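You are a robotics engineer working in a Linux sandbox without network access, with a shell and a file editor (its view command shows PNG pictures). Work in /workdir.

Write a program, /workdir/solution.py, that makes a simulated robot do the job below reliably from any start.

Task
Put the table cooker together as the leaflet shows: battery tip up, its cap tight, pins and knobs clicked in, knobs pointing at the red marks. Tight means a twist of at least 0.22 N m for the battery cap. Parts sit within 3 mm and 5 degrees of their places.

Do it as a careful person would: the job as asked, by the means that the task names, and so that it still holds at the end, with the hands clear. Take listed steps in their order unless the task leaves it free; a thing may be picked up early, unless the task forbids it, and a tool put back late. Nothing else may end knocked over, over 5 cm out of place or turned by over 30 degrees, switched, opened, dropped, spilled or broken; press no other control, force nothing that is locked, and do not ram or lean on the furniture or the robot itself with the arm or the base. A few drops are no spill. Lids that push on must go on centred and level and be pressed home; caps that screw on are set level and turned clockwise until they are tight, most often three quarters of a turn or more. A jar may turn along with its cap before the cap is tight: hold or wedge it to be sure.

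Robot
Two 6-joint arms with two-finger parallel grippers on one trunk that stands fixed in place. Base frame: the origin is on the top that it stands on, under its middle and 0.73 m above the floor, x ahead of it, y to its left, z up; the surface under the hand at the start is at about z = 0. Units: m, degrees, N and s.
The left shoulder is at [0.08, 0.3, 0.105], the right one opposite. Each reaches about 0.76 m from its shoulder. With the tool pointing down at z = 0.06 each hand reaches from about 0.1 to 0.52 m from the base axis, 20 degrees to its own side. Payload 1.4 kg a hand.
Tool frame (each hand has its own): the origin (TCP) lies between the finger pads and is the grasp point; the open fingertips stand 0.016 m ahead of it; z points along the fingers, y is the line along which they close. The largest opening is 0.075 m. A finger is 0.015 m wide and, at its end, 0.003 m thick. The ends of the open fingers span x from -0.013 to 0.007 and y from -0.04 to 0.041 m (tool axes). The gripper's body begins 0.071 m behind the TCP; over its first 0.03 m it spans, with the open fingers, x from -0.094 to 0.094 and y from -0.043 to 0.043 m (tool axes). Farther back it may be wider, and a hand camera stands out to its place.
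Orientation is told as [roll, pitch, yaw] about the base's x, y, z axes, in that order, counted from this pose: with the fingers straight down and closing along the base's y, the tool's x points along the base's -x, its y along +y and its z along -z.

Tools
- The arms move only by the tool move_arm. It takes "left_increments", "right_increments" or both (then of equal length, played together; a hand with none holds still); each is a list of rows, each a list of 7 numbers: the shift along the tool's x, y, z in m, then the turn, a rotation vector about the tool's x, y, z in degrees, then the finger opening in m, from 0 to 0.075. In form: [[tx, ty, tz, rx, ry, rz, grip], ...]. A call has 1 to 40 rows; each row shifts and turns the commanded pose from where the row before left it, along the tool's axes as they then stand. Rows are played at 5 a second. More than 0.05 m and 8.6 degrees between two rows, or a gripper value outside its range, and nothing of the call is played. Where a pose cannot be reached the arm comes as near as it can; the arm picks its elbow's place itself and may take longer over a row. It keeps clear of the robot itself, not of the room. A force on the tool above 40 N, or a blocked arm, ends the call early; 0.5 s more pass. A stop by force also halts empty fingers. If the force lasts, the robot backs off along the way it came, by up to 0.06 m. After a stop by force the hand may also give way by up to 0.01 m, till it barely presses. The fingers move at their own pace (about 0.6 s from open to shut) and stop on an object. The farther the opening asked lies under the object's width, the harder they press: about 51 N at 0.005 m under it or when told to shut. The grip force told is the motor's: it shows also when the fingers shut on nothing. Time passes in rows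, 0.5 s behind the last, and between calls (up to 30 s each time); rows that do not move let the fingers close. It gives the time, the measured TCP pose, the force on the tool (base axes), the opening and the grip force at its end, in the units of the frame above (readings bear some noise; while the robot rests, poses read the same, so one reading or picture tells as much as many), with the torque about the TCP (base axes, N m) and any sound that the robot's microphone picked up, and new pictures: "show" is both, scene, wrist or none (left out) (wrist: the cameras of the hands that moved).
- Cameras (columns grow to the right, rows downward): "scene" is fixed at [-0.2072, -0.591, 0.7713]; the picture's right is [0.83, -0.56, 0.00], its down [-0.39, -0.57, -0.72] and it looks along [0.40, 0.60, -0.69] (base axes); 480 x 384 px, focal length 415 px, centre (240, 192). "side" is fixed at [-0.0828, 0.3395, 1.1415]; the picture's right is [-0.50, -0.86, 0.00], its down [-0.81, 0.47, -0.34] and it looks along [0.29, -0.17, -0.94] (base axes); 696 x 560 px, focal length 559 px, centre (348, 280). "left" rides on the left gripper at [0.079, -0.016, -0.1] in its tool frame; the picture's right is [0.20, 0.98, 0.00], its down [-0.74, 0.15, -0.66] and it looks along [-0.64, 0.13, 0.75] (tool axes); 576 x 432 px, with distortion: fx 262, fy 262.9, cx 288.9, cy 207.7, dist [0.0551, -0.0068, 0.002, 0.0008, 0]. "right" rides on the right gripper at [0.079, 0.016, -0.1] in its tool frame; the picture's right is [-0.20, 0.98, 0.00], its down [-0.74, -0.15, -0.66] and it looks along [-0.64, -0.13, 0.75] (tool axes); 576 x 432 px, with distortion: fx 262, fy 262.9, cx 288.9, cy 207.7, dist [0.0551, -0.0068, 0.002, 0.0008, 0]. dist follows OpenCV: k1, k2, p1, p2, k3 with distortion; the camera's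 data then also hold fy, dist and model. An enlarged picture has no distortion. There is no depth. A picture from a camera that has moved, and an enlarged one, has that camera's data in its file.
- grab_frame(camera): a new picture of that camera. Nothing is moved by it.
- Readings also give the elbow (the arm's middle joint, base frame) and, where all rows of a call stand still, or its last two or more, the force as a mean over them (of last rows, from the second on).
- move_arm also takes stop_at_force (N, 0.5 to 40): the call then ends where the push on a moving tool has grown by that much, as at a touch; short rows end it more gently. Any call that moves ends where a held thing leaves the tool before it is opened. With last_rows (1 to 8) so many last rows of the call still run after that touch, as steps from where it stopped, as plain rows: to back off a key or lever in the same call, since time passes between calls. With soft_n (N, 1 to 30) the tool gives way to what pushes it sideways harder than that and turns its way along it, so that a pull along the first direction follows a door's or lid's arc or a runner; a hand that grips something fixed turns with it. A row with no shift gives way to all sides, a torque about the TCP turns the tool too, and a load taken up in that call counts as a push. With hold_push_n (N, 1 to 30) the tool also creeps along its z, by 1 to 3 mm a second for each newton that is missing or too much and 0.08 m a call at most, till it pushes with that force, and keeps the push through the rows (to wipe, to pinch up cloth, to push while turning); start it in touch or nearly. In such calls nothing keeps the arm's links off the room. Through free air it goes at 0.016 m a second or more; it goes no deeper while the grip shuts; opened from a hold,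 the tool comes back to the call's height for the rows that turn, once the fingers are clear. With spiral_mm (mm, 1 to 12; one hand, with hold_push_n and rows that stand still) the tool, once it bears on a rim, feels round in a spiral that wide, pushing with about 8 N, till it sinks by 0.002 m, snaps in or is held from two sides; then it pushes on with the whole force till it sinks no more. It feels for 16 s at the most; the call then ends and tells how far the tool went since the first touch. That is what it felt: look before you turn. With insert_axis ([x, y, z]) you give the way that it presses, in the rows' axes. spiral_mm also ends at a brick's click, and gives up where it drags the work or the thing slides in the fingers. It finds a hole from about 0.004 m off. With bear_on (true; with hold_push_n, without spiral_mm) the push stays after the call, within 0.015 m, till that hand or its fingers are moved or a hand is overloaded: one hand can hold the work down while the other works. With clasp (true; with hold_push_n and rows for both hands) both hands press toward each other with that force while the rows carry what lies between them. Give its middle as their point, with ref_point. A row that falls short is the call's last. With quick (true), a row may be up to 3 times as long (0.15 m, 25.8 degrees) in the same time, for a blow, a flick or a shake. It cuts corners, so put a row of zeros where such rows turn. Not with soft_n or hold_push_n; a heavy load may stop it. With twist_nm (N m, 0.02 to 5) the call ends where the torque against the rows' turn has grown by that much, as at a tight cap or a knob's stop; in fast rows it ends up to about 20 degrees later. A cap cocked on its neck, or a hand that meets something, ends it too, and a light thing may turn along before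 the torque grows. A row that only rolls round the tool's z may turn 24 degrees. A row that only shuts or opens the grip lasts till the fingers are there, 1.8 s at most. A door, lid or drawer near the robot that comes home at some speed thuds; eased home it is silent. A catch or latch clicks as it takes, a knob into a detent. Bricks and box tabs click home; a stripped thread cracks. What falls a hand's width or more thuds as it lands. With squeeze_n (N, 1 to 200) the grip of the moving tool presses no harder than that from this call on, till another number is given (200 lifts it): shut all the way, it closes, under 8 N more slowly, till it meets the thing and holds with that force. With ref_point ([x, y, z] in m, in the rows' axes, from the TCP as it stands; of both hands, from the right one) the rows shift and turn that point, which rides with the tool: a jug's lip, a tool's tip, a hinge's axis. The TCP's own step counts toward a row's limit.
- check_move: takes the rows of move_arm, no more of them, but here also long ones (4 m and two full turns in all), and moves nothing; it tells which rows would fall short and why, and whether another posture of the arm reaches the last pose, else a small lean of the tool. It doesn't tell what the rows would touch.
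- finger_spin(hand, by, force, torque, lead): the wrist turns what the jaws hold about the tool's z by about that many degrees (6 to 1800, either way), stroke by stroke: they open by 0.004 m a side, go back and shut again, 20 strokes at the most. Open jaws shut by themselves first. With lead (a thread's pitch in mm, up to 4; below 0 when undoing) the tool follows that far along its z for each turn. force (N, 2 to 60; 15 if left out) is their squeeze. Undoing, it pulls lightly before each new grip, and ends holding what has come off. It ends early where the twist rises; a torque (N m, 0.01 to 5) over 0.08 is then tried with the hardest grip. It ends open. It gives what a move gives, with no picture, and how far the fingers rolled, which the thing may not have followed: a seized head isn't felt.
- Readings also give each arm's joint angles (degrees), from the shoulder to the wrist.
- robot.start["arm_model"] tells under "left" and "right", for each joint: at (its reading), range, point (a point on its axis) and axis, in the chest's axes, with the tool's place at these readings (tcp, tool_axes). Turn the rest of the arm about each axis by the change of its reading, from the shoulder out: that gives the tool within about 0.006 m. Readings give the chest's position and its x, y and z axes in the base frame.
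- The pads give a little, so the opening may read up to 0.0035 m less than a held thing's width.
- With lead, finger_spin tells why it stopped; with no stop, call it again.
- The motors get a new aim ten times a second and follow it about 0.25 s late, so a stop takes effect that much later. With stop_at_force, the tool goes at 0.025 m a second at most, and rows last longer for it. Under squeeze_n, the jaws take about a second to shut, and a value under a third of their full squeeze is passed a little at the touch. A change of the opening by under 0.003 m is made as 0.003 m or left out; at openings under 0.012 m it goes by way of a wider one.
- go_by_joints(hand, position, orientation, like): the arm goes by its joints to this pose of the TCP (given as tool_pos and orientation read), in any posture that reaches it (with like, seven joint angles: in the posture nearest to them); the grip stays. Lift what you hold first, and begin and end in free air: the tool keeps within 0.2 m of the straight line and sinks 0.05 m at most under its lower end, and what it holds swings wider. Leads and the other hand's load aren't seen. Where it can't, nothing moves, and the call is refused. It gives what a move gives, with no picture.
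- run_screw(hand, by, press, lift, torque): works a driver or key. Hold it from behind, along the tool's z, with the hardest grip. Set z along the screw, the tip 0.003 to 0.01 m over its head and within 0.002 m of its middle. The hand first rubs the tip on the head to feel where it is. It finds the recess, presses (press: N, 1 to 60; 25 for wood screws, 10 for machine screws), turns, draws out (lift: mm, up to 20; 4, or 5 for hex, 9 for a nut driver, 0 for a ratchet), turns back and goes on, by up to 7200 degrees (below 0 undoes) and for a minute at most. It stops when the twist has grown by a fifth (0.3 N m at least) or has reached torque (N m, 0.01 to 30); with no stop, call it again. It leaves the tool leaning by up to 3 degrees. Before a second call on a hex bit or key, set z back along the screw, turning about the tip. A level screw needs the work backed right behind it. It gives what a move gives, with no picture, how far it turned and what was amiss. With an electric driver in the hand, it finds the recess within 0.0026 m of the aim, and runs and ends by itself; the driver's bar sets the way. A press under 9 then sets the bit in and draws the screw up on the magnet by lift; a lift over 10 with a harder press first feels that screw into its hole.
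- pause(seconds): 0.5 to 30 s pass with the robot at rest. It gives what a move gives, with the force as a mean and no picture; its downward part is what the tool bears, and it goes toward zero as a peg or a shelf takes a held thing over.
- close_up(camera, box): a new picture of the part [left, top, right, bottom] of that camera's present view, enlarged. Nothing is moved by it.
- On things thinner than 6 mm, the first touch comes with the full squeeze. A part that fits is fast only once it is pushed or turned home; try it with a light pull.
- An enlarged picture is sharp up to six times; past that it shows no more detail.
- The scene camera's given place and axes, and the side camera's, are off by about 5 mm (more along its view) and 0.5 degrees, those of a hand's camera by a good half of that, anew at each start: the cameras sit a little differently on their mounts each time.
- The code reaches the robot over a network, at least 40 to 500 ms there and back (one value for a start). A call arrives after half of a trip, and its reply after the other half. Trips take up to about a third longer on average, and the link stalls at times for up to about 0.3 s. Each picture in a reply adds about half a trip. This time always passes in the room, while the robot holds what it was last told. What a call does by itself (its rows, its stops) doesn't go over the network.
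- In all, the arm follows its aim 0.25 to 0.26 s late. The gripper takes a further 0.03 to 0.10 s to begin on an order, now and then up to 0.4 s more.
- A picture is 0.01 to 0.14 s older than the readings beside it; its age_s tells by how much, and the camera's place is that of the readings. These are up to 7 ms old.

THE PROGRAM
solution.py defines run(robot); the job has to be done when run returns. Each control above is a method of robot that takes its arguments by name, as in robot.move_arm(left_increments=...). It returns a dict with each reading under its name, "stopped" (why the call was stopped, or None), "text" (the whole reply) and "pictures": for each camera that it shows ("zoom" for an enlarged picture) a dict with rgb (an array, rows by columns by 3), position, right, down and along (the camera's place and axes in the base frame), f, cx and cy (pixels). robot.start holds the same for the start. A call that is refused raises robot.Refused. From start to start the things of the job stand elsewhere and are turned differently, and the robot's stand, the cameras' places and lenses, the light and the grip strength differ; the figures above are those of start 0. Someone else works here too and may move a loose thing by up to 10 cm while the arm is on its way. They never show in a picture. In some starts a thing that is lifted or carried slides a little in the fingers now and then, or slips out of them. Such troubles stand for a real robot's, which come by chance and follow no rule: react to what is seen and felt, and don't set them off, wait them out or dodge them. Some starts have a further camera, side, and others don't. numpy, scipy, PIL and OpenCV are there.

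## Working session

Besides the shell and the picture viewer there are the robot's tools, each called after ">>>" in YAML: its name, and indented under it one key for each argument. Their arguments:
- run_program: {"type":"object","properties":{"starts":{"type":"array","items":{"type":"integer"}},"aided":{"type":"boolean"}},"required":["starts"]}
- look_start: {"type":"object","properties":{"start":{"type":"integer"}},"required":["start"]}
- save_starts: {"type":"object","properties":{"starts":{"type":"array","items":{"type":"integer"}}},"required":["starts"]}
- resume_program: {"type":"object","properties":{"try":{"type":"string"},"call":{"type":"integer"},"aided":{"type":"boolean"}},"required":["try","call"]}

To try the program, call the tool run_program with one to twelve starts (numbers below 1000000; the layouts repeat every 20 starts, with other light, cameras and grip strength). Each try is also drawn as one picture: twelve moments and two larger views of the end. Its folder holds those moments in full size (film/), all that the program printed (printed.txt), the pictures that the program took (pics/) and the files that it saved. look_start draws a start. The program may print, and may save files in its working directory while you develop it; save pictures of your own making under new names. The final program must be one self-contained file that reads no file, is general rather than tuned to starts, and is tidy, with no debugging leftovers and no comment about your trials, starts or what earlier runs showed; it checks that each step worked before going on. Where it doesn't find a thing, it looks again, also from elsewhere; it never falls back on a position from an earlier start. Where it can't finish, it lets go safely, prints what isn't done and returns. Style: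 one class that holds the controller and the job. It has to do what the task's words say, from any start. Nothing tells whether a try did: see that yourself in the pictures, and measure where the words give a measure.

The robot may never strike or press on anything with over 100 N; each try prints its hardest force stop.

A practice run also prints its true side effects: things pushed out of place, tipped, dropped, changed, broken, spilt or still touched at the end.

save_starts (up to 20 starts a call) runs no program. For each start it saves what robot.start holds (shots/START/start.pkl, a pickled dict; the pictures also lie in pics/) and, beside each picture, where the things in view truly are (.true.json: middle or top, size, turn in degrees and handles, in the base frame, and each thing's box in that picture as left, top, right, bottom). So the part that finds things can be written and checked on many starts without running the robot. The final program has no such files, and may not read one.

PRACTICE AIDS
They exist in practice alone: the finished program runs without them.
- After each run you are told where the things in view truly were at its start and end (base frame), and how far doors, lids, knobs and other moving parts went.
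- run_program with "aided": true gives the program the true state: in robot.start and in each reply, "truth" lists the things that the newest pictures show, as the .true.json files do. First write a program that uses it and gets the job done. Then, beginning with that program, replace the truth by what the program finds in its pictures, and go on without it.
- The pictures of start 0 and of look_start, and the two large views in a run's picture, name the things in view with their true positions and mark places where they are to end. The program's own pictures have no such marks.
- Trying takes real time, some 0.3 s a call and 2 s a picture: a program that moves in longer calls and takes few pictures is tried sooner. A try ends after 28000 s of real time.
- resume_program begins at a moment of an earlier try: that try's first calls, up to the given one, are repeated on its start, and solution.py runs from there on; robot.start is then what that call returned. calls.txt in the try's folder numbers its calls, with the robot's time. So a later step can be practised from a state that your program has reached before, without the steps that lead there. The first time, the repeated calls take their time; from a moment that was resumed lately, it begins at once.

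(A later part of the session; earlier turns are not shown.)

```bash
cd /workdir/dev; cat debug.py; cat dev_run.py; cat src/6_class.py
```

```text
"""development wrapper: logs, overlays, checkpoints"""
import sys,os,time,pickle,traceback,functools,subprocess
os.environ.setdefault('OMP_NUM_THREADS','1');os.environ.setdefault('OPENBLAS_NUM_THREADS','1')
import job
from job import *
cv2.setNumThreads(1)
np.set_printoptions(precision=2,suppress=True,linewidth=220)
PAL=np.array([(200,160,110),(255,255,255),(0,0,0),(255,255,0),(255,120,0),(255,0,0),(0,0,255),(130,70,60)],np.uint8)
UN=np.array([1e3]*3+[1/DEG]*3)
def gam(a,g=.65): return (255*(a/255.)**g).astype(np.uint8)
def draw(view,solids,T,scenery=(),im=None,col=(0,255,0),px=8):
    if im is None: im=gam(view.rgb)
    for u,v in model_edges(view,solids,T,scenery,px).pixels-.5: cv2.circle(im,(int(u*16),int(v*16)),9,col,-1,cv2.LINE_AA,4)
    return im
def P(T): return f'[{T[0,3]*1e3:.1f} {T[1,3]*1e3:.1f} {T[2,3]*1e3:.1f} yaw {yaw_of(T)/DEG:.1f} tilt {np.arccos(np.clip(T[2,2],-1,1))/DEG:.1f}]'
def short(x):
    if isinstance(x,Record):
        if hasattr(x,'side'): return x.side
        if hasattr(x,'name'): return x.name+(P(x.T) if x.T is not None else '')
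        if hasattr(x,'rgb'): return f'view{getattr(x,"n","")}'
        if hasattr(x,'score'): return f'fit({x.score:.2f} {P(x.T) if hasattr(x,"T") else ""})'
        return 'rec('+','.join(f'{k}={short(v)}' for k,v in vars(x).items())+')'
    if isinstance(x,np.ndarray): return P(x) if x.shape==(4,4) else str(x) if x.size<13 else f'arr{x.shape}'
    if isinstance(x,(list,tuple)): return '('+','.join(map(short,x))+')' if len(x)<7 else f'list{len(x)}'
    if isinstance(x,float): return f'{x:.4g}'
    return str(x)
def slim(v):
    for k in('tones','labels'): setattr(v,k,None)
    v.blurred={};return v
def fatten(v): return v
class Debug(CookerJob):
    TRACE=()
    def __init__(s,robot,state=None):
        s.n=0;s.f=open('log.txt','a');s.depth=0;s.t0=time.time();s.shown=None;os.makedirs('ov',exist_ok=True)
        if state is None: super().__init__(robot)
        else:
            s.__dict__.update(state);s.robot=robot
            s.__dict__.setdefault('setbacks',{k:[] for k in FITS});s.guard=s.parts[8]
        if not hasattr(job,'fit0'): job.fit0=job.fit
        def fit(view,solids,T,prior,doubt,scenery=(),*a,**k):
            f=job.fit0(view,solids,T,prior,doubt,scenery,*a,**k);name=next((k for k,v in SHAPES.items() if v is solids),'other')
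            if s.FITS: s.log(f'fit {name} v{getattr(view,"n","")} {f.score:.2f} {P(f.T)} d={offset(prior,f.T)*UN}')
            if hasattr(view,'n'):
                if s.shown is None or s.shown[0] is not view: s.flush();s.shown=(view,{})
                key=(name,tuple((f.T[:3,3]*30).round()))
                if key not in s.shown[1] or s.shown[1][key][0]<f.score: s.shown[1][key]=(f.score,solids,f.T,scenery)
            return f
        job.fit=fit
        for name in s.TRACE: setattr(s,name,s.traced(name,getattr(s,name)))
    FITS=True
    def flush(s):
        if s.shown:
            v,F=s.shown;im=gam(v.rgb)
            for (sc,S,T,sce),col in zip(sorted(F.values(),key=lambda f:-f[0]),[(0,255,0),(255,0,255),(0,255,255)]): draw(v,S,T,sce,im,col)
            cv2.putText(im,str(v.n),(4,16),0,.55,(255,0,0),2);cv2.imwrite(f'ov/{v.n:04d}.jpg',im[:,:,::-1],[1,92]);s.shown=None
    def traced(s,name,f):
        def g(*a,**k):
            s.log(f'> {name} '+' '.join(map(short,a))+' '+' '.join(f'{x}={short(y)}' for x,y in k.items()));s.depth+=1;t=time.process_time()
            try: r=f(*a,**k)
            except Exception as e: s.depth-=1;s.log(f'! {name}: {e!r}');raise
            s.depth-=1;t=time.process_time()-t
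            if r is not None or t>3: s.log(f'< {name} {short(r)} cpu {t:.1f}')
            return r
        return g
    def log(s,*a): print(f'{s.n:4d} '+' '*s.depth+' '.join(map(str,a)),file=s.f,flush=True)
    def call(s,control,**k):
        r=super().call(control,**k);s.n+=1
        t=r.get('text','')
        if r.get('stopped'): s.log('STOPPED',r['stopped'])
        if control in('finger_spin',) or 'sound' in t.lower() or 'heard' in t.lower(): s.log('TEXT',{a:b for a,b in r.items() if not a.startswith(('left_','right_','chest','pictures','text','truth'))})
        return r
    def picture(s,arm,points=None):
        v=super().picture(arm,points);v.n=s.n;s.flush();s.shown=(v,{})
        if s.clutter is not None:
            os.makedirs('snap',exist_ok=True);st={k:x for k,x in s.__dict__.items() if k not in('robot','f','shown','depth','t0','examined','chart','wide_views') and not callable(x)};st['reply']={k:x for k,x in s.reply.items() if k!='pictures'};st['wide_views']=[]
            pickle.dump((st,slim(Record(**vars(v)))),open(f'snap/{s.n:04d}.pkl','wb'))
        return v
    def checkpoint(s,name):
        keep=[(v,None,v.labels,v.blurred) for v in s.wide_views]
        for v in s.wide_views: slim(v)
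        st={k:v for k,v in s.__dict__.items() if k not in('robot','f','shown','depth','t0','examined') and not callable(v)};st['reply']={k:v for k,v in s.reply.items() if k!='pictures'}
        pickle.dump(st,open(f'ck_{name}.pkl','wb'));s.log('CHECKPOINT',name,f'real {time.time()-s.t0:.0f} cpu {time.process_time():.0f} clock {s.reply["clock"]} rss {__import__("resource").getrusage(0).ru_maxrss//1024} at {time.strftime("%H:%M:%S")}')
        for v,a,b,c in keep: v.tones,v.labels,v.blurred=a,b,c
def load(path,cls=Debug,robot=None): return cls(robot,pickle.load(open(path,'rb')))
def chart_image(j,f=2):
    w=j.chart[...,0]+1e-9;im=np.stack([j.chart[...,1]/w*255,j.chart[...,1]/w*255,255*(w>1e-6)],-1);C=CELLS.reshape(-1,3)+.004*Z
    for S,T,c in [(j.room.screens,j.room.T,(255,0,0))]+[(SHAPES[t.kind],t.T,(0,200,0)) for t in j.things()]:
        m=(distance(S,apply(inv(T),C))<.003).reshape(w.shape);im[m]=.4*im[m]+.6*np.array(c)
    if j.clutter is not None: im[j.clutter<0]=(255,0,255)
    return cv2.resize(im[::-1,::-1].astype(np.uint8),None,fx=f,fy=f,interpolation=0)
def snap(run,n,cls=Debug):
    import glob
    st,v=pickle.load(open(glob.glob(f'/workdir/runs/{run}')[0]+f'/snap/{n:04d}.pkl','rb'));j=cls(None,st);fatten(v);j.picture=lambda arm,points=None:v;return j,v
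from debug import *
import glob,json
class Quit(Exception): pass
class D(Debug):
    FITS=False
    TRACE=('fit_part','pick','put','approach','sight_part','sight_seat','insert','feed','coax','press','tighten','check_seat','set_down','search','recover','advance','touch_up','clear_hands','search_round','look_at','screw')
    def solve_calibration(s,seen):
        r=super().solve_calibration(seen);s.log('CAL',P(s.cooker.T),'rms',np.sqrt((r*r).mean()).round(2),'max',abs(r).max().round(1))
    def match(s,view,kind,guesses,*a,**k):
        f=super().match(view,kind,guesses,*a,**k);who=sys._getframe(1).f_code.co_name
        if who=='sight_seated': s.log(f'SEATED {kind} v{view.n} score {f.score:.2f}',(offset(guesses[0],f.T)*UN).round(1))
        elif s.clutter is not None: s.log(f'match {kind} v{view.n} merit {f.merit:.2f} score {f.score:.2f}')
        return f
    def match_fallen(s,view,kind,*a):
        t=time.process_time();f=super().match_fallen(view,kind,*a);s.log(f'match fallen {kind} v{view.n} merit {f.merit:.2f} score {f.score:.2f}',P(f.T),f'cpu {time.process_time()-t:.0f}');return f
    def traced(s,name,f):
        return super().traced(name,f) if name not in('pick','put','approach','tighten','screw') else (lambda *m:super(D,s).traced(name,lambda:f(*m))())
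    def plan(s,part,*a):
        t=time.process_time();m=super().plan(part,*a)
        if not m: return None
        s.log('PLAN',m.source.part.name,s.daring or '', f"{m.arm.side} final={m.final} c{m.cost:.1f} t{np.arccos(-m.grasp.T[2,2])/DEG*np.sign(-m.grasp.T[2,0]):.0f} {P(m.take)} -> {P(m.put)}",f'cpu {time.process_time()-t:.0f}');return m
    DROP=()
    def fit_part(s,part):
        s.to_drop=part.kind in s.DROP;super().fit_part(part)
    def withdraw(s,arm,rise):
        super().withdraw(arm,rise)
        if arm.part and getattr(s,'to_drop',0):
            s.to_drop=False;s.log('PLAN dropping it');s.set_grip(arm,arm.grasp.release);s.set_grip(arm,0);raise RuntimeError('dropped on purpose')
    def let_go(s,arm):
        s.placed=arm.part;super().let_go(arm)
    def put(s,move):
        r=super().put(move);p=s.placed
        if p.done and p.kind in KNOBS+PINS:
            with suppress(RuntimeError): s.sight_seated(move.arm,p)
        return r
    def hemmed_in(s,*a):
        n=s.n;r=super().hemmed_in(*a)
        if s.n>n: s.log('PLAN hemmed',s.n-n,r)
        return r
    def plan_held(s,*a):
        m=super().plan_held(*a);s.log('PLAN held',f'final={m.final} c{m.cost:.1f} {P(m.put)}');return m
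    def plan_turning(s,*a):
        m=super().plan_turning(*a);s.log('PLAN turn',f'{m.arm.side} stroke {len(m.arc)//4*10} t{np.arccos(-m.grasp.T[2,2])/DEG*np.sign(-m.grasp.T[2,0]):.0f}');return m
    def sweep(s,arm,tools,*a,**k):
        T=s.tool(arm);r=super().sweep(arm,tools,*a,**k)
        if k: s.log('STROKE',r,f'turned {-yaw_of(s.tool(arm)@inv(T))/DEG:.1f}','T',s.reply[arm.side+'_torque'],'F',s.reply[arm.side+'_contact_force'],'q',arm.reading/DEG)
        return r
    def realign(s,arm):
        q=arm.reading;super().realign(arm);d=abs(arm.reading-q).max()/DEG
        if d>1.5: s.log('REALIGN',(arm.reading-q)/DEG)
    def settle(s,arm,target,*a):
        n=s.n;e=super().settle(arm,target,*a);s.log(f'settle x{s.n-n}',(e*UN).round(1),'sag',arm.sag/DEG);return e
    def lower(s,arm,place,h,**k):
        r=super().lower(arm,place,h,**k);s.log(f'lower {h*1e3:.1f} -> {r*1e3:.1f}',(offset(place,s.tool(arm)@arm.hold)*UN).round(1),'F',s.reply[arm.side+'_contact_force']);return r
    def sight_load(s,arm):
        h=arm.hold;r=super().sight_load(arm);G=inv(arm.grasp.T)
        s.log('load change',(offset(h,arm.hold)*UN).round(1),'vs plan (tool)',((arm.hold-G)[:3,3]*1e3).round(1),'opening',round(s.opening(arm)*1e3,1));return r
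    def set_grip(s,arm,o):
        super().set_grip(arm,o);s.log('grip',round(o*1e3,1),round(s.opening(arm)*1e3,1),s.reply[arm.side+'_gripper_force'])
    def relax(s,arm):
        if sys._getframe(1).f_code.co_name=='press': s.log('pressed F',s.reply[arm.side+'_contact_force'],'lead',(arm.aim-arm.reading)/DEG)
        super().relax(arm)
    def call(s,control,**k):
        if time.time()-s.t0>s.limit: raise Quit('real time limit')
        try: r=CookerJob.call(s,control,**k)
        except RuntimeError as e: s.log('STOPPED refused',e);raise
        s.n+=1
        if r.get('stopped'): s.log('STOPPED',r['stopped'])
        extra={a:b for a,b in r.items() if not a.startswith(('left_','right_','chest','pictures','text','truth','clock','stopped','left j','right j','taken','stops so','head pan')) and 'times;' not in a}
        if extra and control!='check_move': s.log('EXTRA',extra)
        if control=='move_arm' and 'out of reach' in r['text']: s.log('OORTEXT',r['text'][:600].replace('\n',' '))
        if control=='check_move' and 'short' in r['text']: s.log('CHECKMOVE',r['text'][:250].replace('\n',' '))
        return r
def run(robot):
    cfg=json.load(open('/workdir/dev/cfg.json'));start=int(os.getcwd().split('start')[1].split('_')[0]);cfg={**cfg,**cfg.get(str(start),{})};D.limit=cfg.get('limit',1e9);D.DROP=cfg.get('drop',())
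    if cfg.get('from'):
        j=load(glob.glob(f'/workdir/runs/{cfg["from"][0]}*start{start}')[0]+f'/ck_{cfg["from"][1]}.pkl',D,robot);j.reply=dict(j.reply,**robot.start);j.__dict__.setdefault('cap_turns',0)
    else: j=D(robot)
    try:
        if not cfg.get('from'): j.prepare();j.survey();j.checkpoint('survey')
        for p in j.things(): j.log('FOUND',short(p))
        for e in cfg.get('exp',[]):
            import exper;getattr(exper,e)(j)
        for i in cfg.get('only',range(19)):
            try:
                if not j.finished(j.parts[i]): j.fit_part(j.parts[i]);j.checkpoint(f'{i:02d}')
            except (RuntimeError,LookupError) as e:
                print(e)
                if not cfg.get('go_on'): break
            except Quit: raise
            except Exception: j.log(traceback.format_exc());print(traceback.format_exc()[-200:]);break
        j.clear_hands()
    except Exception: j.log(traceback.format_exc());print(traceback.format_exc()[-200:])
    print('not done:',[i for i,p in enumerate(j.parts) if not j.finished(p) and i in cfg.get('only',range(19))],f'real {time.time()-j.t0:.0f}');j.flush()
# ---------------------------------------------------------------- the room

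CELLS = grid((-.14, .86), (-.6, .92), 5 * MM)
POLE = np.vstack([beads((0, 0, 10), (0, 0, 60), 58), beads((-25, 0, 100), (-160, 0, 640), 34)])
BASE_PLATES = [block(box((22, 98), (y - 103, y + 103), (0, 8)), 'dark') for y in (300, -300)]
PARK = np.radians([15, -30, 95, 80, 0, 0])
HEADROOM, HIGH_HEADROOM = .075, .115
DETOUR = 2.5
RECOGNISED = .52
JOINT_WEIGHT = np.array([1, 1, 1, .6, .5, .4])


WALLS = [block(box((0, 2e3), (-3e3, 1e3), (0, 2e3))), block(box((-2e3, 1e3), (0, 2e3), (0, 2e3)))]
TABLE_DEPTH, LEAFLET_WIDTH = .8, .42


def leaflet_shape(foot, ys):
    """A leaflet and its stand, from the x of its foot and the y of its sides."""
    return block([(foot / MM + x, y / MM, z) for y in ys for x, z in ((0, 0), (149, 257), (160, 257), (170, 0))])


def find_corner(blue, seen):
    """The corner between the front and the left wall, from where the table's hue ends."""
    steps = [(np.roll(blue, -1, k) - np.roll(blue, 1, k)) * np.roll(seen, -1, k) * np.roll(seen, 1, k) for k in (0, 1)]
    places, found = np.arange(.55, .9, MM), []
    for R in turn(2, np.arange(-6, 6, .25) * DEG):
        along = np.moveaxis(CELLS @ R[:3, :3], -1, 0)
        lines = [cv2.GaussianBlur(np.histogram(a, places, weights=np.tanh(step / .08))[0], (1, 0), 1, sigmaY=3).ravel()
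                 for a, step in zip(along, steps)]
        found.append((np.max(lines, 1), R @ shift(*places[np.argmax(lines, 1)])))
    strengths, corner = max(found, key=lambda f: f[0].sum())
    return corner if strengths.min() > 3 else None


def find_leaflets(paper, corner, cooker):
    """The leaflet behind the cooker, and whatever hides the front wall's foot at the table's far end."""
    cells, width = grid((-.3, -.05), (-1.4, 0), 5 * MM), round(LEAFLET_WIDTH / (5 * MM))
    paper = on_chart(paper, apply(corner, cells.reshape(-1, 3))).reshape(cells.shape[:2]).astype(np.float32)
    kernel = np.zeros((11, width + 12), np.float32)
    kernel[:3, 6:-6], kernel[3:, 6:-6], kernel[3:, :6], kernel[3:, -6:] = -1, 3 / 8, -3 / 8, -3 / 8
    match = cv2.filter2D(paper - .5, -1, kernel, anchor=(6, 3), borderType=cv2.BORDER_CONSTANT)
    behind = abs(cells[..., 1] + LEAFLET_WIDTH / 2 - (inv(corner) @ cooker)[1, 3]) < .15
    row, column = np.unravel_index((match * behind).argmax(), match.shape)
    foot, side = cells[row, column, :2] - 2.5 * MM
    far = cells[0, np.argmax(np.cumsum(paper[min(row + 2, len(paper) - 1):, :column + 1].mean(0) - .75)), 1]
    return [leaflet_shape(foot, (side, side + LEAFLET_WIDTH)), leaflet_shape(foot, (-2, far))]


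def on_chart(values, points):
    """The values of the cells under the points."""
    index = ((points - CELLS[0, 0])[:, :2] / (5 * MM)).round().astype(int)
< truncated lines 239-282 >
                      told_root=SHOULDER[side], root=SHOULDER[side], told_mount=mount, mount=mount,
                      lens=make_view(picture, mount), wood=None, grip=OPEN,
                      park=PARK * [1 if side == 'left' else -1, 1, 1, 1, 1, 1],
                      part=None, hold=None, anchor=None, grasp=None, barred=[], cooker_sights=[], finger_sights=[])

    # ------------------------------------------------------------ readings and pictures

    def call(self, control, **arguments):
        try:
            reply = getattr(self.robot, control)(**arguments)
        except self.robot.Refused as refusal:
            raise RuntimeError(f'{control} was refused: {refusal}') from None
        if 'left_tool_pos' in reply:
            self.reply = reply
            for arm in self.arms:
                arm.reading = read_joints(reply, arm.side)
        self.snapped |= any(sound in str(reply.get('heard')) for sound in ('snap', 'click'))
        return reply

    def joints(self, arm):
        return arm.reading + arm.zero

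    def tool(self, arm):
        return forward(arm.root, self.joints(arm))

    def opening(self, arm):
        return self.reply[arm.side + '_opening']

    def other(self, arm):
        return self.right if arm is self.left else self.left

    def picture(self, arm, points=None):
        """A view from the hand's camera, enlarged round the points if there are any."""
        if points is None:
            picture = self.call('grab_frame', camera=arm.side)['pictures'][arm.side]
        else:
            size = arm.lens.size
            pixels = np.clip(project(arm.lens, apply(inv(self.tool(arm) @ arm.mount), points)), 0, size)
            half = size * np.clip((np.ptp(pixels, axis=0) / size).max() / 2, 1 / 12, .5)
            middle = np.clip((pixels.min(0) + pixels.max(0)) / 2, half, size - half)
            frame = np.r_[middle - half, middle + half].round().astype(int).tolist()
            picture = self.call('close_up', camera=arm.side, box=frame)['pictures']['zoom']
        arm.reading = inverse(arm.told_root, told_pose(picture) @ inv(arm.told_mount))[0]
        view = make_view(picture, self.tool(arm) @ arm.mount, arm.wood)
        view.arm, view.reading = arm, arm.reading
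        return view

    # ------------------------------------------------------------ what is in the way

    def things(self, skip=()):
        """All that is known to stand on the table or to sit on the cooker."""
        placed = [thing for thing in (self.cooker, self.rack, *self.parts) if thing.T is not None]
        return without(placed, [*skip, *(arm.part for arm in self.arms)])

    def scenery(self, arm, skip=()):
        """Solids and poses of the things, the hand and what it holds."""
        tool = self.tool(arm)
        found = [(SHAPES[thing.kind], thing.T) for thing in self.things(skip)]
        found.append((finger_shapes(self.opening(arm)) + [PALM], tool))
        if arm.part and without([arm.part], skip):
            found.append((SHAPES[arm.part.kind], tool @ arm.hold))
        return found

    def arm_balls(self, arm, q=None):
        frames = links(arm.root, self.joints(arm) if q is None else q)
        return np.concatenate([place_balls(T, balls) for T, balls in zip(frames, LINK_BALLS)], -2)

    def robot_balls(self, arm):
        """The pole and the other arm."""
        other = self.other(arm)
        fingers = place_balls(self.tool(other), np.array([[-.015, 0, -.02, .06]]))
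        return np.vstack([POLE, np.vstack([self.arm_balls(other), fingers]) + [0, 0, 0, .02]])

    def gaps(self, arm, q, opening, load=None, skip=()):
        """For postures and each ball of links, fingers, hand and load: its gap to anything, and its height."""
        frames = links(arm.root, q)
        hand = hand_balls(opening) if load is None else np.vstack([hand_balls(opening), load])
        balls = np.concatenate([place_balls(T, B) for T, B in zip(frames, LINK_BALLS[:-1] + [hand])][:0:-1], 1)
        flat = balls.reshape(-1, 4)
        gap = np.minimum(self.room_at(flat[:, :3], skip) - flat[:, 3], ball_gap(flat, self.robot_balls(arm)))
        gap = gap.reshape(len(q), -1)
        gap[:, -1] = np.minimum(gap[:, -1], own_gap(links(arm.root, q - arm.zero)) + 3 * MM)
        for barred in arm.barred:
            gap[:, -1] = np.minimum(gap[:, -1], .15 * (norm((q - barred) * JOINT_WEIGHT, axis=1) - .2))
        return gap, (balls[..., 2] - balls[..., 3])[:, :-len(LINK_BALLS[1])]

    def clearance(self, arm, q, opening, load=None, skip=()):
        """For each posture, the least gap to anything and the least height over the table."""
        return [values.min(1) for values in self.gaps(arm, q, opening, load, skip)]

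    def room_at(self, points, skip=()):
        """How far points are from the room and from all that stands on the table."""
        gap = np.minimum(distance(self.room.solids, apply(inv(self.room.T), points)), distance(BASE_PLATES, points))
        for thing in self.things(skip):
            span = corners(SHAPES[thing.kind], thing.T)
            away = box_distance(span.min(0), span.max(0), points)
            near = away < np.minimum(gap, .08)
            if near.any():
                away[near] = distance(SHAPES[thing.kind], apply(inv(thing.T), points[near]))
            gap = np.minimum(gap, away)
        if self.clutter is not None:
            gap = np.minimum(gap, np.hypot(on_chart(self.clutter, points), np.maximum(points[:, 2] - .1, 0)))
        return gap

    def load(self, arm):
        return place_balls(arm.hold, SKINS[arm.part.kind]) if arm.part else None

    # ------------------------------------------------------------ moving

    def rows(self, arm, aims):
        """The increments that take the commanded pose through joint postures."""
        poses = forward(arm.told_root, np.vstack([arm.aim, aims]))
        steps = offset(poses[:-1], poses[1:])
        return np.c_[steps[:, :3], steps[:, 3:] / DEG, np.full(len(steps), arm.grip)].tolist()

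    def play(self, arm, aims, **options):
        """Command a row of joint postures; tells whether they all ran."""
        aims = np.clip(aims, JOINT_MIN, JOINT_MAX)
        for first in range(0, len(aims), 40):
            batch = aims[first:first + 40]
            reply = self.call('move_arm', **{arm.side + '_increments': self.rows(arm, batch)}, **options)
            fell_short = 'out of reach' in reply['text']
            arm.aim = arm.reading if reply['stopped'] or fell_short else batch[-1]
            if fell_short:
                self.realign(arm)
            if reply['stopped'] or fell_short and abs(arm.reading - batch[-1]).max() > 5 * DEG:
                return False
        return True

    def in_reach(self, arm, aims):
        """Ask whether the arm would follow postures; the first that it would not is barred from now on."""
        aims = np.array(aims)[np.unique(np.linspace(0, len(aims) - 1, 40).round().astype(int))]
        text = self.call('check_move', **{arm.side + '_increments': self.rows(arm, aims)})['text']
        short = re.search(r'short: row (\d+)', text)
        if short:
            arm.barred.append(aims[int(short[1]) - 1] + arm.zero)
        return not short

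    def realign(self, arm):
        """Give the commanded pose anew as a whole, since increments let it drift."""
        T = forward(arm.told_root, arm.aim)
        angles = Rotation.from_matrix((T @ inv(DOWN))[:3, :3]).as_euler('xyz', degrees=True)
        with suppress(RuntimeError):
            self.call('go_by_joints', hand=arm.side, position=T[:3, 3].tolist(), orientation=angles.tolist(),
                      like=self.reply[arm.side + '_joint angles'])

    def move(self, arm, aims, **options):
        if not self.play(arm, aims, **options):
            raise RuntimeError(f'the {arm.side} arm was held up: {self.reply["stopped"] or "out of reach"}')

    def paced(self, arm, postures):
        """Aims along straight joint paths through true postures, slowing at each."""
        aims = [arm.aim]
        for q in postures:
            end = q - arm.zero + arm.sag
            count = int(1.3 * len(interpolate(aims[-1], end, .04, 7.5 * DEG))) + 1
            pace = np.minimum(np.minimum(np.arange(count) + 1, count - np.arange(count)), max(count / 5, 1))
            aims += list(aims[-1] + (end - aims[-1]) * (np.cumsum(pace) / pace.sum())[:, None])
        return aims[1:]

    def route(self, arm, goal):
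        """Postures on a free way to the goal, the shortest through a lazily checked road map; None if there is none."""
        start, opening, load = self.joints(arm), max(self.opening(arm), arm.grip), self.load(arm)
        ends = np.array([start, goal])
        end_gaps, end_heights = self.clearance(arm, ends, opening, load)
        end_points = forward(arm.root, ends)[:, :3, 3]

        def free(q):
            gap, height = self.clearance(arm, q, opening, load)
            away = norm((forward(arm.root, q)[:, None, :3, 3] - end_points)[..., :2], axis=2)
            return ((gap > np.minimum((end_gaps - 2 * MM - .2 * abs(end_gaps) + .2 * away).min(1), .018))
                    & (height > np.minimum((end_heights - 2 * MM + .6 * away).min(1), self.headroom)))

        nodes, checked = ends, {}
        for scatter in (0, .2, .35, .6, .9, .9):
            if scatter:
                mix = self.random.choice([0, 1, .3, .5, .7], (70, 1))
                fresh = start + mix * (goal - start) + scatter * self.random.normal(size=(70, 6))
                fresh[:, 1:4] += (PARK - fresh)[:, 1:4] * self.random.uniform(0, scatter, (70, 1))
                fresh = np.clip(fresh, JOINT_MIN + 3 * DEG, JOINT_MAX - 3 * DEG)
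                nodes = np.vstack([nodes, fresh[self.well_posed(arm, fresh) & free(fresh)]])
            lengths = norm((nodes[:, None] - nodes) * JOINT_WEIGHT, axis=2) + .15
            for _ in range(120):
                for edge in [edge for edge, ok in checked.items() if not ok]:
                    lengths[edge] = lengths[edge[::-1]] = 0
                before, path = dijkstra(lengths, indices=1, return_predecessors=True)[1], [0]
                if before[0] < 0:
                    break
                while path[-1] != 1:
                    path.append(before[path[-1]])
                for edge in zip(path, path[1:]):
                    if edge not in checked:
                        q = interpolate(*nodes[list(edge)], .012, 6 * DEG)
                        checked[edge] = self.well_posed(arm, q).all() and free(q[::4]).all() and free(q).all()
                    if not checked[edge]:
                        break
                else:
                    return nodes[path[1:]]
        return None

    def lead(self, arm, force):
        """How far the joints must be led for the hand or its load to push straight down."""
        return force * push_lead(arm.root, self.joints(arm), arm.hold[:3, 3] if arm.part else np.zeros(3))

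    def aims_for(self, arm, tools, slack, force=0.):
        """Aims through tool poses, each joint led by a multiple of its dead band that slack gives for the postures."""
        q, room = self.postures(arm, tools)
        if room[-1] < -3 * DEG:
            raise RuntimeError(f'the {arm.side} arm does not reach that far')
        aims = q - arm.zero + arm.sag + slack(q) * dead_band(q[-1]) + self.lead(arm, force)
        return np.vstack([interpolate(arm.aim, aims[0], .03, 7 * DEG)[1:-1], aims])

    def sweep(self, arm, tools, force=0., **options):
        """Go smoothly through tool poses, with each joint led ahead of its friction; tells whether all rows ran."""
        def ahead(q):
            pace = np.gradient(q, axis=0)
            return np.tanh(4 * pace / (abs(pace).max(0) + .02 * DEG))
        return self.play(arm, self.aims_for(arm, tools, ahead, force), **options)

    def jiggle(self, arm, tools, sizes, force=0.):
        """Go through tool poses with a slight shake that frees the joints."""
        self.move(arm, self.aims_for(arm, tools, lambda q: shake(sizes), force), quick=True)

    def ease(self, arm, target, speed=.02, rows=11, force=0.):
        """Go straight to a tool pose with a shake that dies away over so many rows."""
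        start = forward(arm.root, arm.aim + arm.zero - arm.sag)
        way = offset(start, target)
        count = int(max(norm(way[:3]) / (.2 * speed), norm(way[3:]) / (2 * DEG))) + 1
        tools = nudge(start, way * np.minimum(np.arange(1, count + rows + 2) / count, 1)[:, None])
        self.jiggle(arm, tools, np.r_[np.full(count, 2.5), np.linspace(2.5, 1.1, rows), 0], force)

    def settle(self, arm, target, tolerance, tries=3):
        """Bring the tool, or the part in it, to rest within a tolerance, learning how the joints sag."""
        goal, point = inverse(arm.root, target)[0], arm.hold if arm.part else np.eye(4)
        for _ in range(tries):
            self.ease(arm, target, speed=.04)
            error = offset(self.tool(arm) @ point, target @ point)
            miss = ((target - self.tool(arm)) @ point)[:3, 3]
            arm.sag = np.clip(arm.sag + .6 * (goal - self.joints(arm)), -DEG, DEG)
            if max(norm(miss * [1, 1, .4]), .04 * norm(error[3:])) < tolerance:
                break
        return error

    def set_grip(self, arm, opening):
        arm.grip = opening
        self.move(arm, [arm.aim])

    def well_posed(self, arm, q):
        """Which postures the arm will really take when it is told their tool poses."""
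        again, room = inverse(arm.root, forward(arm.root, q))
        return (room > -4 * DEG) & (abs(again - q).max(-1) < 1e-4)

    def travel(self, arm, goal, rest=2, beyond=()):
        """Go to a posture with the other arm out of the way; tells whether it and the poses beyond are in reach."""
        self.park(self.other(arm))
        self.realign(arm)
        return self.make_way(arm, goal, rest, [inverse(arm.root, T)[0] - arm.zero for T in beyond])

    def make_way(self, arm, goal, rest=0, beyond=()):
        for _ in range(4):
            postures = self.route(arm, goal)
            if postures is None:
                break
            aims = self.paced(arm, postures)
            if self.in_reach(arm, [*aims, *beyond]):
                self.move(arm, aims + aims[-1:] * rest)
                return True
            if norm((arm.barred[-1] - goal) * JOINT_WEIGHT) < .25:
                break
        return False

    def parked(self, arm):
        return abs(self.joints(arm) - arm.park).max() < 6 * DEG

    def park(self, arm):
        if not (self.parked(arm) or self.make_way(arm, arm.park)):
            raise RuntimeError(f'the {arm.side} arm cannot draw back')

    def postures(self, arm, tools):
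        """True joint angles for tool poses, and the room left at the joint limits."""
        q, room = inverse(arm.root, tools)
        return q, np.minimum(room + 3 * DEG, np.minimum(q - arm.zero - JOINT_MIN, JOINT_MAX - q + arm.zero).min(-1))
```

```bash
cd /workdir/dev; cat src/9b_handle.py
```

```text
    # ------------------------------------------------------------ measuring at close range

    def zoom(self, arm, kind, T, margin):
        """An enlarged view of a thing and its surroundings."""
        around = margin * np.vstack([np.eye(3), -np.eye(3)])
        return self.picture(arm, (apply(T, SKINS[kind][:, :3])[:, None] + around).reshape(-1, 3))

    def sight_part(self, arm, part, T, reach):
        """Where a loose part that should be near T is; None if it is not there."""
        doubt = None
        if part.kind == 'pot rest' and T[2, 2] > .99:
            # A standing rest shows only its edge, so its distance is taken from what it stands in.
            T, doubt = self.sight_seat(arm, part.T, part.kind), spread(.4, 2)
        elif part.kind not in PINS and abs(T[2, 1 if part.kind == 'pot rest' else 2]) < .9999:
            doubt = spread(6, 5, pose(p=middle_of(part.kind)))
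        view = self.zoom(arm, part.kind, T, reach)
        found = self.match(view, part.kind, look_alikes(part.kind, T), reach, self.scenery(arm, [part]), doubt)
        return found.T if found.score > RECOGNISED else None

    def sight_load(self, arm):
        """Measure how the part sits in the fingers, where it may have swung or slid."""
        kind, pads = arm.part.kind, shift(z=.012)
        view = self.zoom(arm, kind, self.tool(arm) @ arm.hold, .014)
        tool, hand = self.tool(arm), self.scenery(arm, [arm.part])[-1:]
        doubt = (spread(.5, (3, 6, 1.5), inv(arm.anchor) @ pads)
                 + spread((0, 0, 1.2), 0, pose((tool @ arm.anchor)[:3, :3].T)))
        found = self.match(view, kind, [tool @ arm.anchor], .008, hand, doubt)
        if found.score < .75:
            drop, roll, pitch = np.array(list(product(range(0, 19, 3), (-8, 0, 8), range(-24, 25, 8)))).T
            slips = raised(tool, -drop * MM) @ pads @ turn(0, roll * DEG) @ turn(1, pitch * DEG) @ inv(pads)
            again = self.match(view, kind, slips @ arm.anchor, .003, hand, doubt)
            found = again if again.merit > found.merit + .045 else found
        if found.score < RECOGNISED:
            raise RuntimeError(f'the {kind} is not in the hand as it should be')
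        if apart(kind, tool @ arm.anchor, found.T, 2 * MM, 4 * DEG):
            arm.anchor = inv(tool) @ found.T
            found = fit(view, SHAPES[kind], found.T, found.T, doubt, hand, (2, 1.5, 1.3))
        arm.hold = inv(tool) @ found.T

    def sight_seat(self, arm, seat, kind):
        """Where a seat is, as this camera sees the cooker or the rack and what is already on it."""
        def together(things):
            return [s for thing in things for s in moved(SHAPES[thing.kind], inv(base.T) @ thing.T)]

        if kind == 'pot rest' and seat[2, 3] < .03:
            base = self.rack
            built = hosts = [base] + [part for part in self.things() if part.kind == kind and part.T[2, 2] > .99
                                      and norm((part.T - base.T)[:3, 3]) < 2 * RACK_PITCH]
        else:
            # Pan, guard, rests and cap have play, so the last word goes to what holds the part.
            base = self.cooker
            built = [base] + [part for part in self.parts if part.done]
            hosts = [thing for thing in built
                     if (thing.kind == 'wind guard' if kind == 'pot rest' else thing.kind not in LOOSE + ('cap',))]
        view = self.zoom(arm, kind, seat, max(.075 - np.ptp(SKINS[kind][:, 0]) / 2, .015))
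        solids, scenery, frame = together(built), self.scenery(arm, built), inv(base.T) @ seat
        starts = [T for _, T in slide(view, solids, base.T, .07 * view.f[0], scenery, count=2)] + [base.T, *base.seen]
        rough = max((fit(view, solids, T, base.T, spread((5, 5, 2), (.35, .35, 1), frame), scenery, (7, 5, 3, 2, 1.3))
                     for T in starts), key=lambda f: f.score, default=None)
        if not rough or rough.score < .35:
            raise RuntimeError(f'the seat of the {kind} is not to be seen')
        base.seen = [rough.T]
        scenery.append((together(without(built, hosts)), rough.T))
        doubt, widths = spread((1, 1, .4), (.15, .15, .7), frame), (4, 3, 2, 1.3, 1)
        if kind == 'pot rest' and base is self.cooker:
            doubt, widths = spread((2, 2, .4), (.15, .15, 2), frame), (9, 6, *widths)
        return fit(view, together(hosts), rough.T, rough.T, doubt, scenery, widths).T @ frame

    # ------------------------------------------------------------ picking up

    def hover(self, move, tools):
        """Bring the open fingers over the first of some tool poses, all of which must be in reach."""
        arm, arm.grip = move.arm, move.grasp.opening
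        if not self.travel(arm, inverse(arm.root, raised(tools[0], move.source.rise))[0], 4, tools):
            raise RuntimeError(f'the {arm.side} arm cannot get to the {move.source.part.name}')

    def approach(self, move):
        """Bring the open fingers round a part; gives its pose as seen from there, or None if things have moved."""
        arm, part, rise = move.arm, move.source.part, move.source.rise
        tool = inv(part.T) @ move.take @ move.grasp.T
        self.hover(move, [part.T @ tool])
        seen = self.sight_part(arm, part, part.T, .022)
        if self.has_moved(part, part.T, seen) or self.hemmed_in(move, laid_down(part.kind, seen), tool):
            return None
        for height, tolerance, limit in ((.65 * rise, 2 * MM, 8 * MM), (2 * MM, 2.5 * MM, 5 * MM)):
            if norm(self.settle(arm, raised(seen @ tool, height), tolerance, 2)[:3]) > limit:
                raise RuntimeError(f'the fingers do not get round the {part.name}')
        earlier, seen = seen, self.sight_part(arm, part, seen, .008)
        if self.has_moved(part, earlier, seen):
            self.withdraw(arm, rise)
            return None
        self.settle(arm, seen @ tool, .8 * MM, 3)
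        return seen

    def hemmed_in(self, move, seen, tool):
        """Measure the loose parts beside the fingers' way from the same place; tells whether they block it."""
        def gap(other):
            return (distance(SHAPES[other.kind], apply(inv(other.T), balls[:, :3])) - balls[:, 3]).min()

        arm, part = move.arm, move.source.part
        balls = np.vstack(place_balls(raised(seen @ tool, np.linspace(0, move.source.rise, 9)), hand_balls(arm.grip)))
        near = [other for other in self.things([part]) if other.kind in LOOKS and not other.done and gap(other) < .012]
        for other in near:
            found = self.sight_part(arm, other, other.T, .018)
            other.T = other.T if found is None else laid_down(other.kind, found)
        blocked = any(gap(other) < -self.daring - MM for other in near)
        part.T = seen if blocked else part.T
        return blocked

    def has_moved(self, part, expected, seen):
        """Whether a part is gone from where it was expected, which is then noted."""
        if seen is not None and not apart(part.kind, expected, seen, .014, 8 * DEG):
            return False
        part.last, part.T, part.done = expected, None if seen is None else laid_down(part.kind, seen), False
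        return True

    def close_on(self, arm, grasp):
        """Shut the fingers, and make sure that they have met the part."""
        self.set_grip(arm, 0)
        if not -4 * MM < self.opening(arm) - grasp.width < 2 * MM:
            raise RuntimeError('the fingers have missed the part')

    def pick(self, move):
        """Take a part as planned; tells whether it was there."""
        arm, part, grasp = move.arm, move.source.part, move.grasp
        seen = self.approach(move)
        if seen is None:
            return False
        hold = inv(self.tool(arm)) @ seen @ inv(part.T) @ move.take
        self.close_on(arm, grasp)
        arm.part, arm.grasp = part, grasp
        arm.hold = arm.anchor = shift(y=-(hold @ grasp.T)[1, 3]) @ hold
        self.withdraw(arm, move.source.rise)
        self.sight_load(arm)
        return True

    def withdraw(self, arm, rise):
        """Lift the held part straight up, or draw the open fingers off it, as far as the arm reaches."""
        tool, heights = self.tool(arm), np.linspace(rise, 0, 12)
        tools = shift(z=heights) @ tool if arm.part else raised(tool, heights)
        self.ease(arm, tools[np.argmax(self.postures(arm, tools)[1] > -2 * DEG)], speed=.04, rows=3)

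    # ------------------------------------------------------------ putting down and putting in

    def put(self, move):
        """Bring the held part to its planned place and let go of it there; tells whether it stays as it should."""
        arm, part = move.arm, move.arm.part
        move = self.carry(move)
        if move.target.role == 'stage':
            self.set_down(arm, move.put)
        else:
            self.insert(arm, move.put)
        snaps = part.kind in PINS + KNOBS
        part.T, part.done = move.put, snaps and move.final
        self.let_go(arm)
        with suppress(RuntimeError):
            self.withdraw(arm, move.target.rise)
        sits = move.target.role == 'stage' or snaps or self.check_seat(arm, part)
        part.done = sits and move.final
        return sits

    def carry(self, move):
        """Bring the held part over its place, planning anew if it has slid or the way is barred; gives the move."""
        def has_slid():
            return apart(kind, inv(move.grasp.T), arm.hold, 5 * MM, 6 * DEG)

        def barely_held():
            return move.final and kind in PINS and bite(arm.hold) < 2 * MM

        arm, kind, arrived = move.arm, move.arm.part.kind, True
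        for _ in range(5):
            if has_slid() or barely_held() or not arrived:
                move = self.plan_held(arm, move.final and not barely_held())
            tool = move.put @ inv(arm.hold)
            above = shift(z=move.target.rise) @ tool
            arrived = self.travel(arm, inverse(arm.root, above)[0], 4, [tool])
            if arrived:
                if norm((self.tool(arm) - above)[:3, 3]) > .022:
                    raise RuntimeError(f'the {kind} has caught on something')
                self.sight_load(arm)
                if not (has_slid() or barely_held()):
                    return move
        raise RuntimeError(f'the {kind} cannot be brought to its place')

    def height(self, arm, place):
        """How far the held part is above a place."""
        return (self.tool(arm) @ arm.hold - place)[2, 3]

    def lower(self, arm, place, height, **options):
        """Aim the held part at a height above a place; tells how high it stays."""
        self.ease(arm, shift(z=height) @ place @ inv(arm.hold), **options)
        return self.height(arm, place)

    def set_down(self, arm, place):
        """Lower the held part until the table bears it."""
        self.settle(arm, shift(z=.012) @ place @ inv(arm.hold), 1.5 * MM, 2)
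        for height in np.arange(6, -20, -4) * MM:
            if self.lower(arm, place, height, rows=5) > height + 2.5 * MM:
                return

    def relax(self, arm):
        """Take the strain off the hand."""
        self.move(arm, interpolate(arm.aim, arm.reading + arm.sag, .01, 3 * DEG))

    def let_go(self, arm):
        self.relax(arm)
        self.set_grip(arm, arm.grasp.release)
        arm.part = None

    def insert(self, arm, seat):
        """Line the held part up over its seat and ease it home; late tries aim a little nearer and farther."""
        kind = arm.part.kind
        engage, home, push = FITS[kind] * np.array([MM, MM, 1])
        home = max(home, arm.grasp.drop + 2.5 * MM)
        seen, self.snapped = self.sight_seat(arm, seat, kind), False
        self.settle(arm, shift(z=clear_height(kind) + .016) @ seen @ inv(arm.hold), 3 * MM, 2)
        for attempt, nearer in enumerate((0, 0, 2 * MM, -2 * MM)):
            self.settle(arm, shift(z=engage + 6 * MM) @ seen @ inv(arm.hold), 1.5 * MM, 2)
            self.sight_load(arm)
            to_camera = (self.tool(arm) @ arm.mount - seen)[:2, 3]
            seen = shift(*to_camera * nearer / norm(to_camera)) @ self.sight_seat(arm, seat, kind)
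            self.settle(arm, shift(z=engage + 3 * MM) @ seen @ inv(arm.hold), .6 * MM)
            height = self.feed(arm, seen, engage, min(home, engage / 2))
            if -5.5 * MM < height < home and (not push or self.press(arm, push + 5 * attempt)) or push and self.snapped:
                return
            if abs(height - engage) < 6 * MM:
                self.touch_up(arm, engage - height)
            self.lower(arm, seen, engage + 6 * MM, speed=.03, rows=1)
        raise RuntimeError(f'the {kind} does not go in')

    def touch_up(self, arm, rise):
        """Slide the held part's estimate along the line of sight to the height that was felt."""
        ray = (arm.hold - arm.mount)[:3, 3]
        arm.hold = arm.anchor = pose(p=ray * rise / (self.tool(arm)[2, :3] @ ray)) @ arm.hold

    def feed(self, arm, seat, engage, sunk):
        """Ease the held part down step by step, coaxing it where it is held up too high; tells how high it stays."""
        floor = arm.grasp.drop or -9 * MM
        aim = height = engage + MM
        while aim > floor:
            gliding = 6.5 * MM < height < engage - 4 * MM
            aim = max(max(height - .01, 3 * MM) if gliding else min(aim, height) - 3.5 * MM, floor)
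            height = self.lower(arm, seat, aim, speed=.015, rows=7)
            if height > aim + 3 * MM:
                if height < sunk or arm.part.kind == 'cap' or not self.coax(arm, seat, height):
                    break
                aim = self.height(arm, seat)
        return self.height(arm, seat)

    def coax(self, arm, seat, height):
        """Bear lightly on a part that is held up, then tap along a widening spiral; tells whether it sinks."""
        if self.lower(arm, seat, height, rows=7, force=4) < height - 1.5 * MM:
            return True
        for turns in np.linspace(0, 1, 25) + [[0], [1], [2]]:
            path = (.8 + .8 * turns) * MM * np.array([np.cos(2 * np.pi * turns), np.sin(2 * np.pi * turns)])
            self.jiggle(arm, shift(*path, height) @ seat @ inv(arm.hold), np.full(len(turns), 2.5), 2)
            if self.height(arm, seat) < height - 1.5 * MM:
                return True
        return False

    def press(self, arm, push):
        """Push the held part straight down, harder and harder; tells whether it has snapped in."""
        for force in np.arange(8, min(push, 33) + 1, 5):
            aim = arm.reading + arm.sag + self.lead(arm, force)
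            if self.snapped or not self.play(arm, np.vstack([interpolate(arm.aim, aim, .008, 2.5 * DEG)[1:], aim])):
                break
        self.relax(arm)
        return self.snapped

    def sight_seated(self, arm, part):
        """Where a part that was put in is, as seen against its seat; None if it is not there."""
        seat = self.sight_seat(arm, part.T, part.kind)
        view, drift = self.zoom(arm, part.kind, seat, .012), seat @ inv(part.T)
        scenery = [(S, drift @ T) for S, T in self.scenery(arm, [part])[:-1]] + self.scenery(arm)[-1:]
        doubt = spread((.4, .4, 2) if part.kind == 'pot rest' else 2, 3)
        found = self.match(view, part.kind, [seat], .008, scenery, doubt)
        # One picture tells distance poorly, so a small error along the line of sight does not count.
        expected, seen = [apply(T, middle_of(part.kind)) - view.T[:3, 3] for T in (seat, found.T)]
        back = expected / norm(expected) * np.clip(norm(expected) - norm(seen), -.008, .004)
        return inv(drift) @ pose(p=back) @ found.T if found.score > RECOGNISED else None

    def check_seat(self, arm, part):
        """Whether a part that was put in sits right, if need be by a look from elsewhere; if not, note where it is."""
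        found = None
        for again in (False, True):
            with suppress(RuntimeError):
                camera = again and self.look_at(apply(part.T, SKINS[part.kind][:, :3]), [part])
                found = self.sight_seated(camera or arm, part)
            if found is not None and sits_right(part.kind, part.T, found):
                part.T = upright(found, part.T[2, 3]) if part.kind in LOOSE else part.T
                return True
        part.last, part.T = part.T, found
        return False

    # ------------------------------------------------------------ screwing the cap down

    def tighten(self, move):
        """Screw the cap down; one that jams early or never takes is left loose, to be set on anew."""
        arm, cap, rise = move.arm, move.source.part, move.source.rise
        self.hover(move, cap.T @ move.arc[[0, -1]])
        move.neck = self.sight_seat(arm, cap.T, cap.kind)
        self.settle(arm, raised(move.neck @ move.arc[0], .65 * rise), 2 * MM, 2)
        self.ease(arm, move.neck @ move.arc[0], speed=.04, rows=3)
        resisted = self.screw(move, move.arc, CAP_TWIST, CAP_TURNS)
        self.cap_tight = cap.done = resisted and self.cap_turns > .75
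        if resisted and not self.cap_tight:
            self.screw(move, move.arc[::-1], 2 * CAP_TWIST, -.25)
        self.cap_turns = 0
        self.withdraw(arm, rise)

    def screw(self, move, arc, twist, goal):
        """Turn the cap about its neck, stroke by stroke, up to a count of turns; tells whether it held out before."""
        arm, cap, resisted = move.arm, move.source.part, 0
        while resisted < 2 and self.cap_turns / goal < 1:
            self.regrip(move, arc)
            start = self.tool(arm)
            if not self.sweep(arm, move.neck @ arc, 2, twist_nm=twist) and 'torque' not in str(self.reply['stopped']):
                raise RuntimeError('the hand was held up in turning the cap')
            turned = -yaw_of(self.tool(arm) @ inv(start))
            resisted = resisted + 1 if self.reply['stopped'] and abs(turned) < 12 * DEG else 0
            self.cap_turns += turned / (2 * np.pi)
            cap.T = pose(cap.T[:3, :3], self.seat_of(cap)[:3, 3] - Z * CAP_PITCH * np.clip(self.cap_turns, 0, 2))
            self.relax(arm)
            self.set_grip(arm, move.grasp.opening)
        return resisted == 2

    def regrip(self, move, arc):
        """Take the open fingers back to the start of a stroke and shut them on the cap, centred on its neck."""
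        arm, cap = move.arm, move.source.part
        place = norm(offset(self.tool(arm), move.neck @ arc)[:, 3:], axis=1).argmin()
        if place > 3:
            self.sweep(arm, move.neck @ arc[place::-3])
        for _ in range(3):
            self.settle(arm, move.neck @ arc[0], MM, 2)
            earlier, move.neck = move.neck, self.sight_seat(arm, cap.T, cap.kind)
            if norm((move.neck - earlier)[:2, 3]) < MM:
                break
        self.close_on(arm, move.grasp)

    # ------------------------------------------------------------ the job

    def recover(self):
        """After a mishap: note what was lost, get clear, and put down what is still held."""
        for arm in self.arms:
            if arm.part and self.opening(arm) < max(arm.grasp.width - 4 * MM, .8 * MM):
                arm.part.last, arm.part.T, arm.part = self.tool(arm) @ arm.hold, None, None
            if not self.parked(arm):
                with suppress(RuntimeError):
                    self.relax(arm)
                    if not arm.part and not arm.grip:
                        self.set_grip(arm, min(self.opening(arm) + .012, OPEN))
                    self.withdraw(arm, .03)
            if arm.part:
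                self.put(self.plan_held(arm, False))

    def advance(self, part):
        """Take a part one move nearer to its seat, or screw it down there."""
        if part.T is None:
            self.find_again(part)
            seat = self.seat_of(part)
            if part.kind not in PINS + KNOBS and not apart(part.kind, seat, part.T, MM, DEG):
                part.done = self.check_seat(self.left if self.parked(self.right) else self.right, part)
                return
        move = self.plan_turning(part) if part.done else self.plan(part)
        if not move:
            part.last, part.T = part.T, None
            raise RuntimeError(f'the hands cannot get at the {part.name}')
        twin = move.source.part
        if twin.kind == part.kind:
            twin.T, part.T, move.source.part = part.T, twin.T, part
        T, went_well = move.take, False
        try:
            if part.done:
                self.tighten(move)
                went_well = True
            elif self.pick(move):
                T = move.put
                went_well = self.put(move)
        finally:
            if not went_well:
                self.setbacks[twin.kind].append(T @ move.grasp.T)

    def finished(self, part):
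        return part.done and (part.kind != 'cap' or self.cap_tight)

    def fit_part(self, part):
        """Get one part to its seat, trying again where something goes amiss."""
        trouble = 'it does not sit right'
        if part.kind == 'pot rest':
            self.choose_seat(part)
        for _ in range(16):
            try:
                if any(arm.part for arm in self.arms):
                    self.recover()
                self.advance(part)
            except RuntimeError as mishap:
                trouble = mishap
                with suppress(RuntimeError):
                    self.recover()
            if self.finished(part):
                return
        raise RuntimeError(f'the {part.name} could not be fitted: {trouble}')

    def clear_hands(self):
        """Put down what is still held and draw both hands away."""
        for arm in self.arms:
            if arm.part:
                with suppress(RuntimeError):
                    self.recover()
            with suppress(RuntimeError):
                self.park(arm)

    def run(self):
        try:
            self.prepare()
            self.survey()
            for part in self.parts:
                self.fit_part(part)
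        except (RuntimeError, LookupError) as trouble:
            print(f'Stopped: {trouble}.')
        self.clear_hands()
        left_over = [part.name for part in self.parts if not self.finished(part)]
        print('Not done: ' + ', '.join(left_over) + '.' if left_over else 'The cooker is put together.')


def run(robot):
    CookerJob(robot).run()
```

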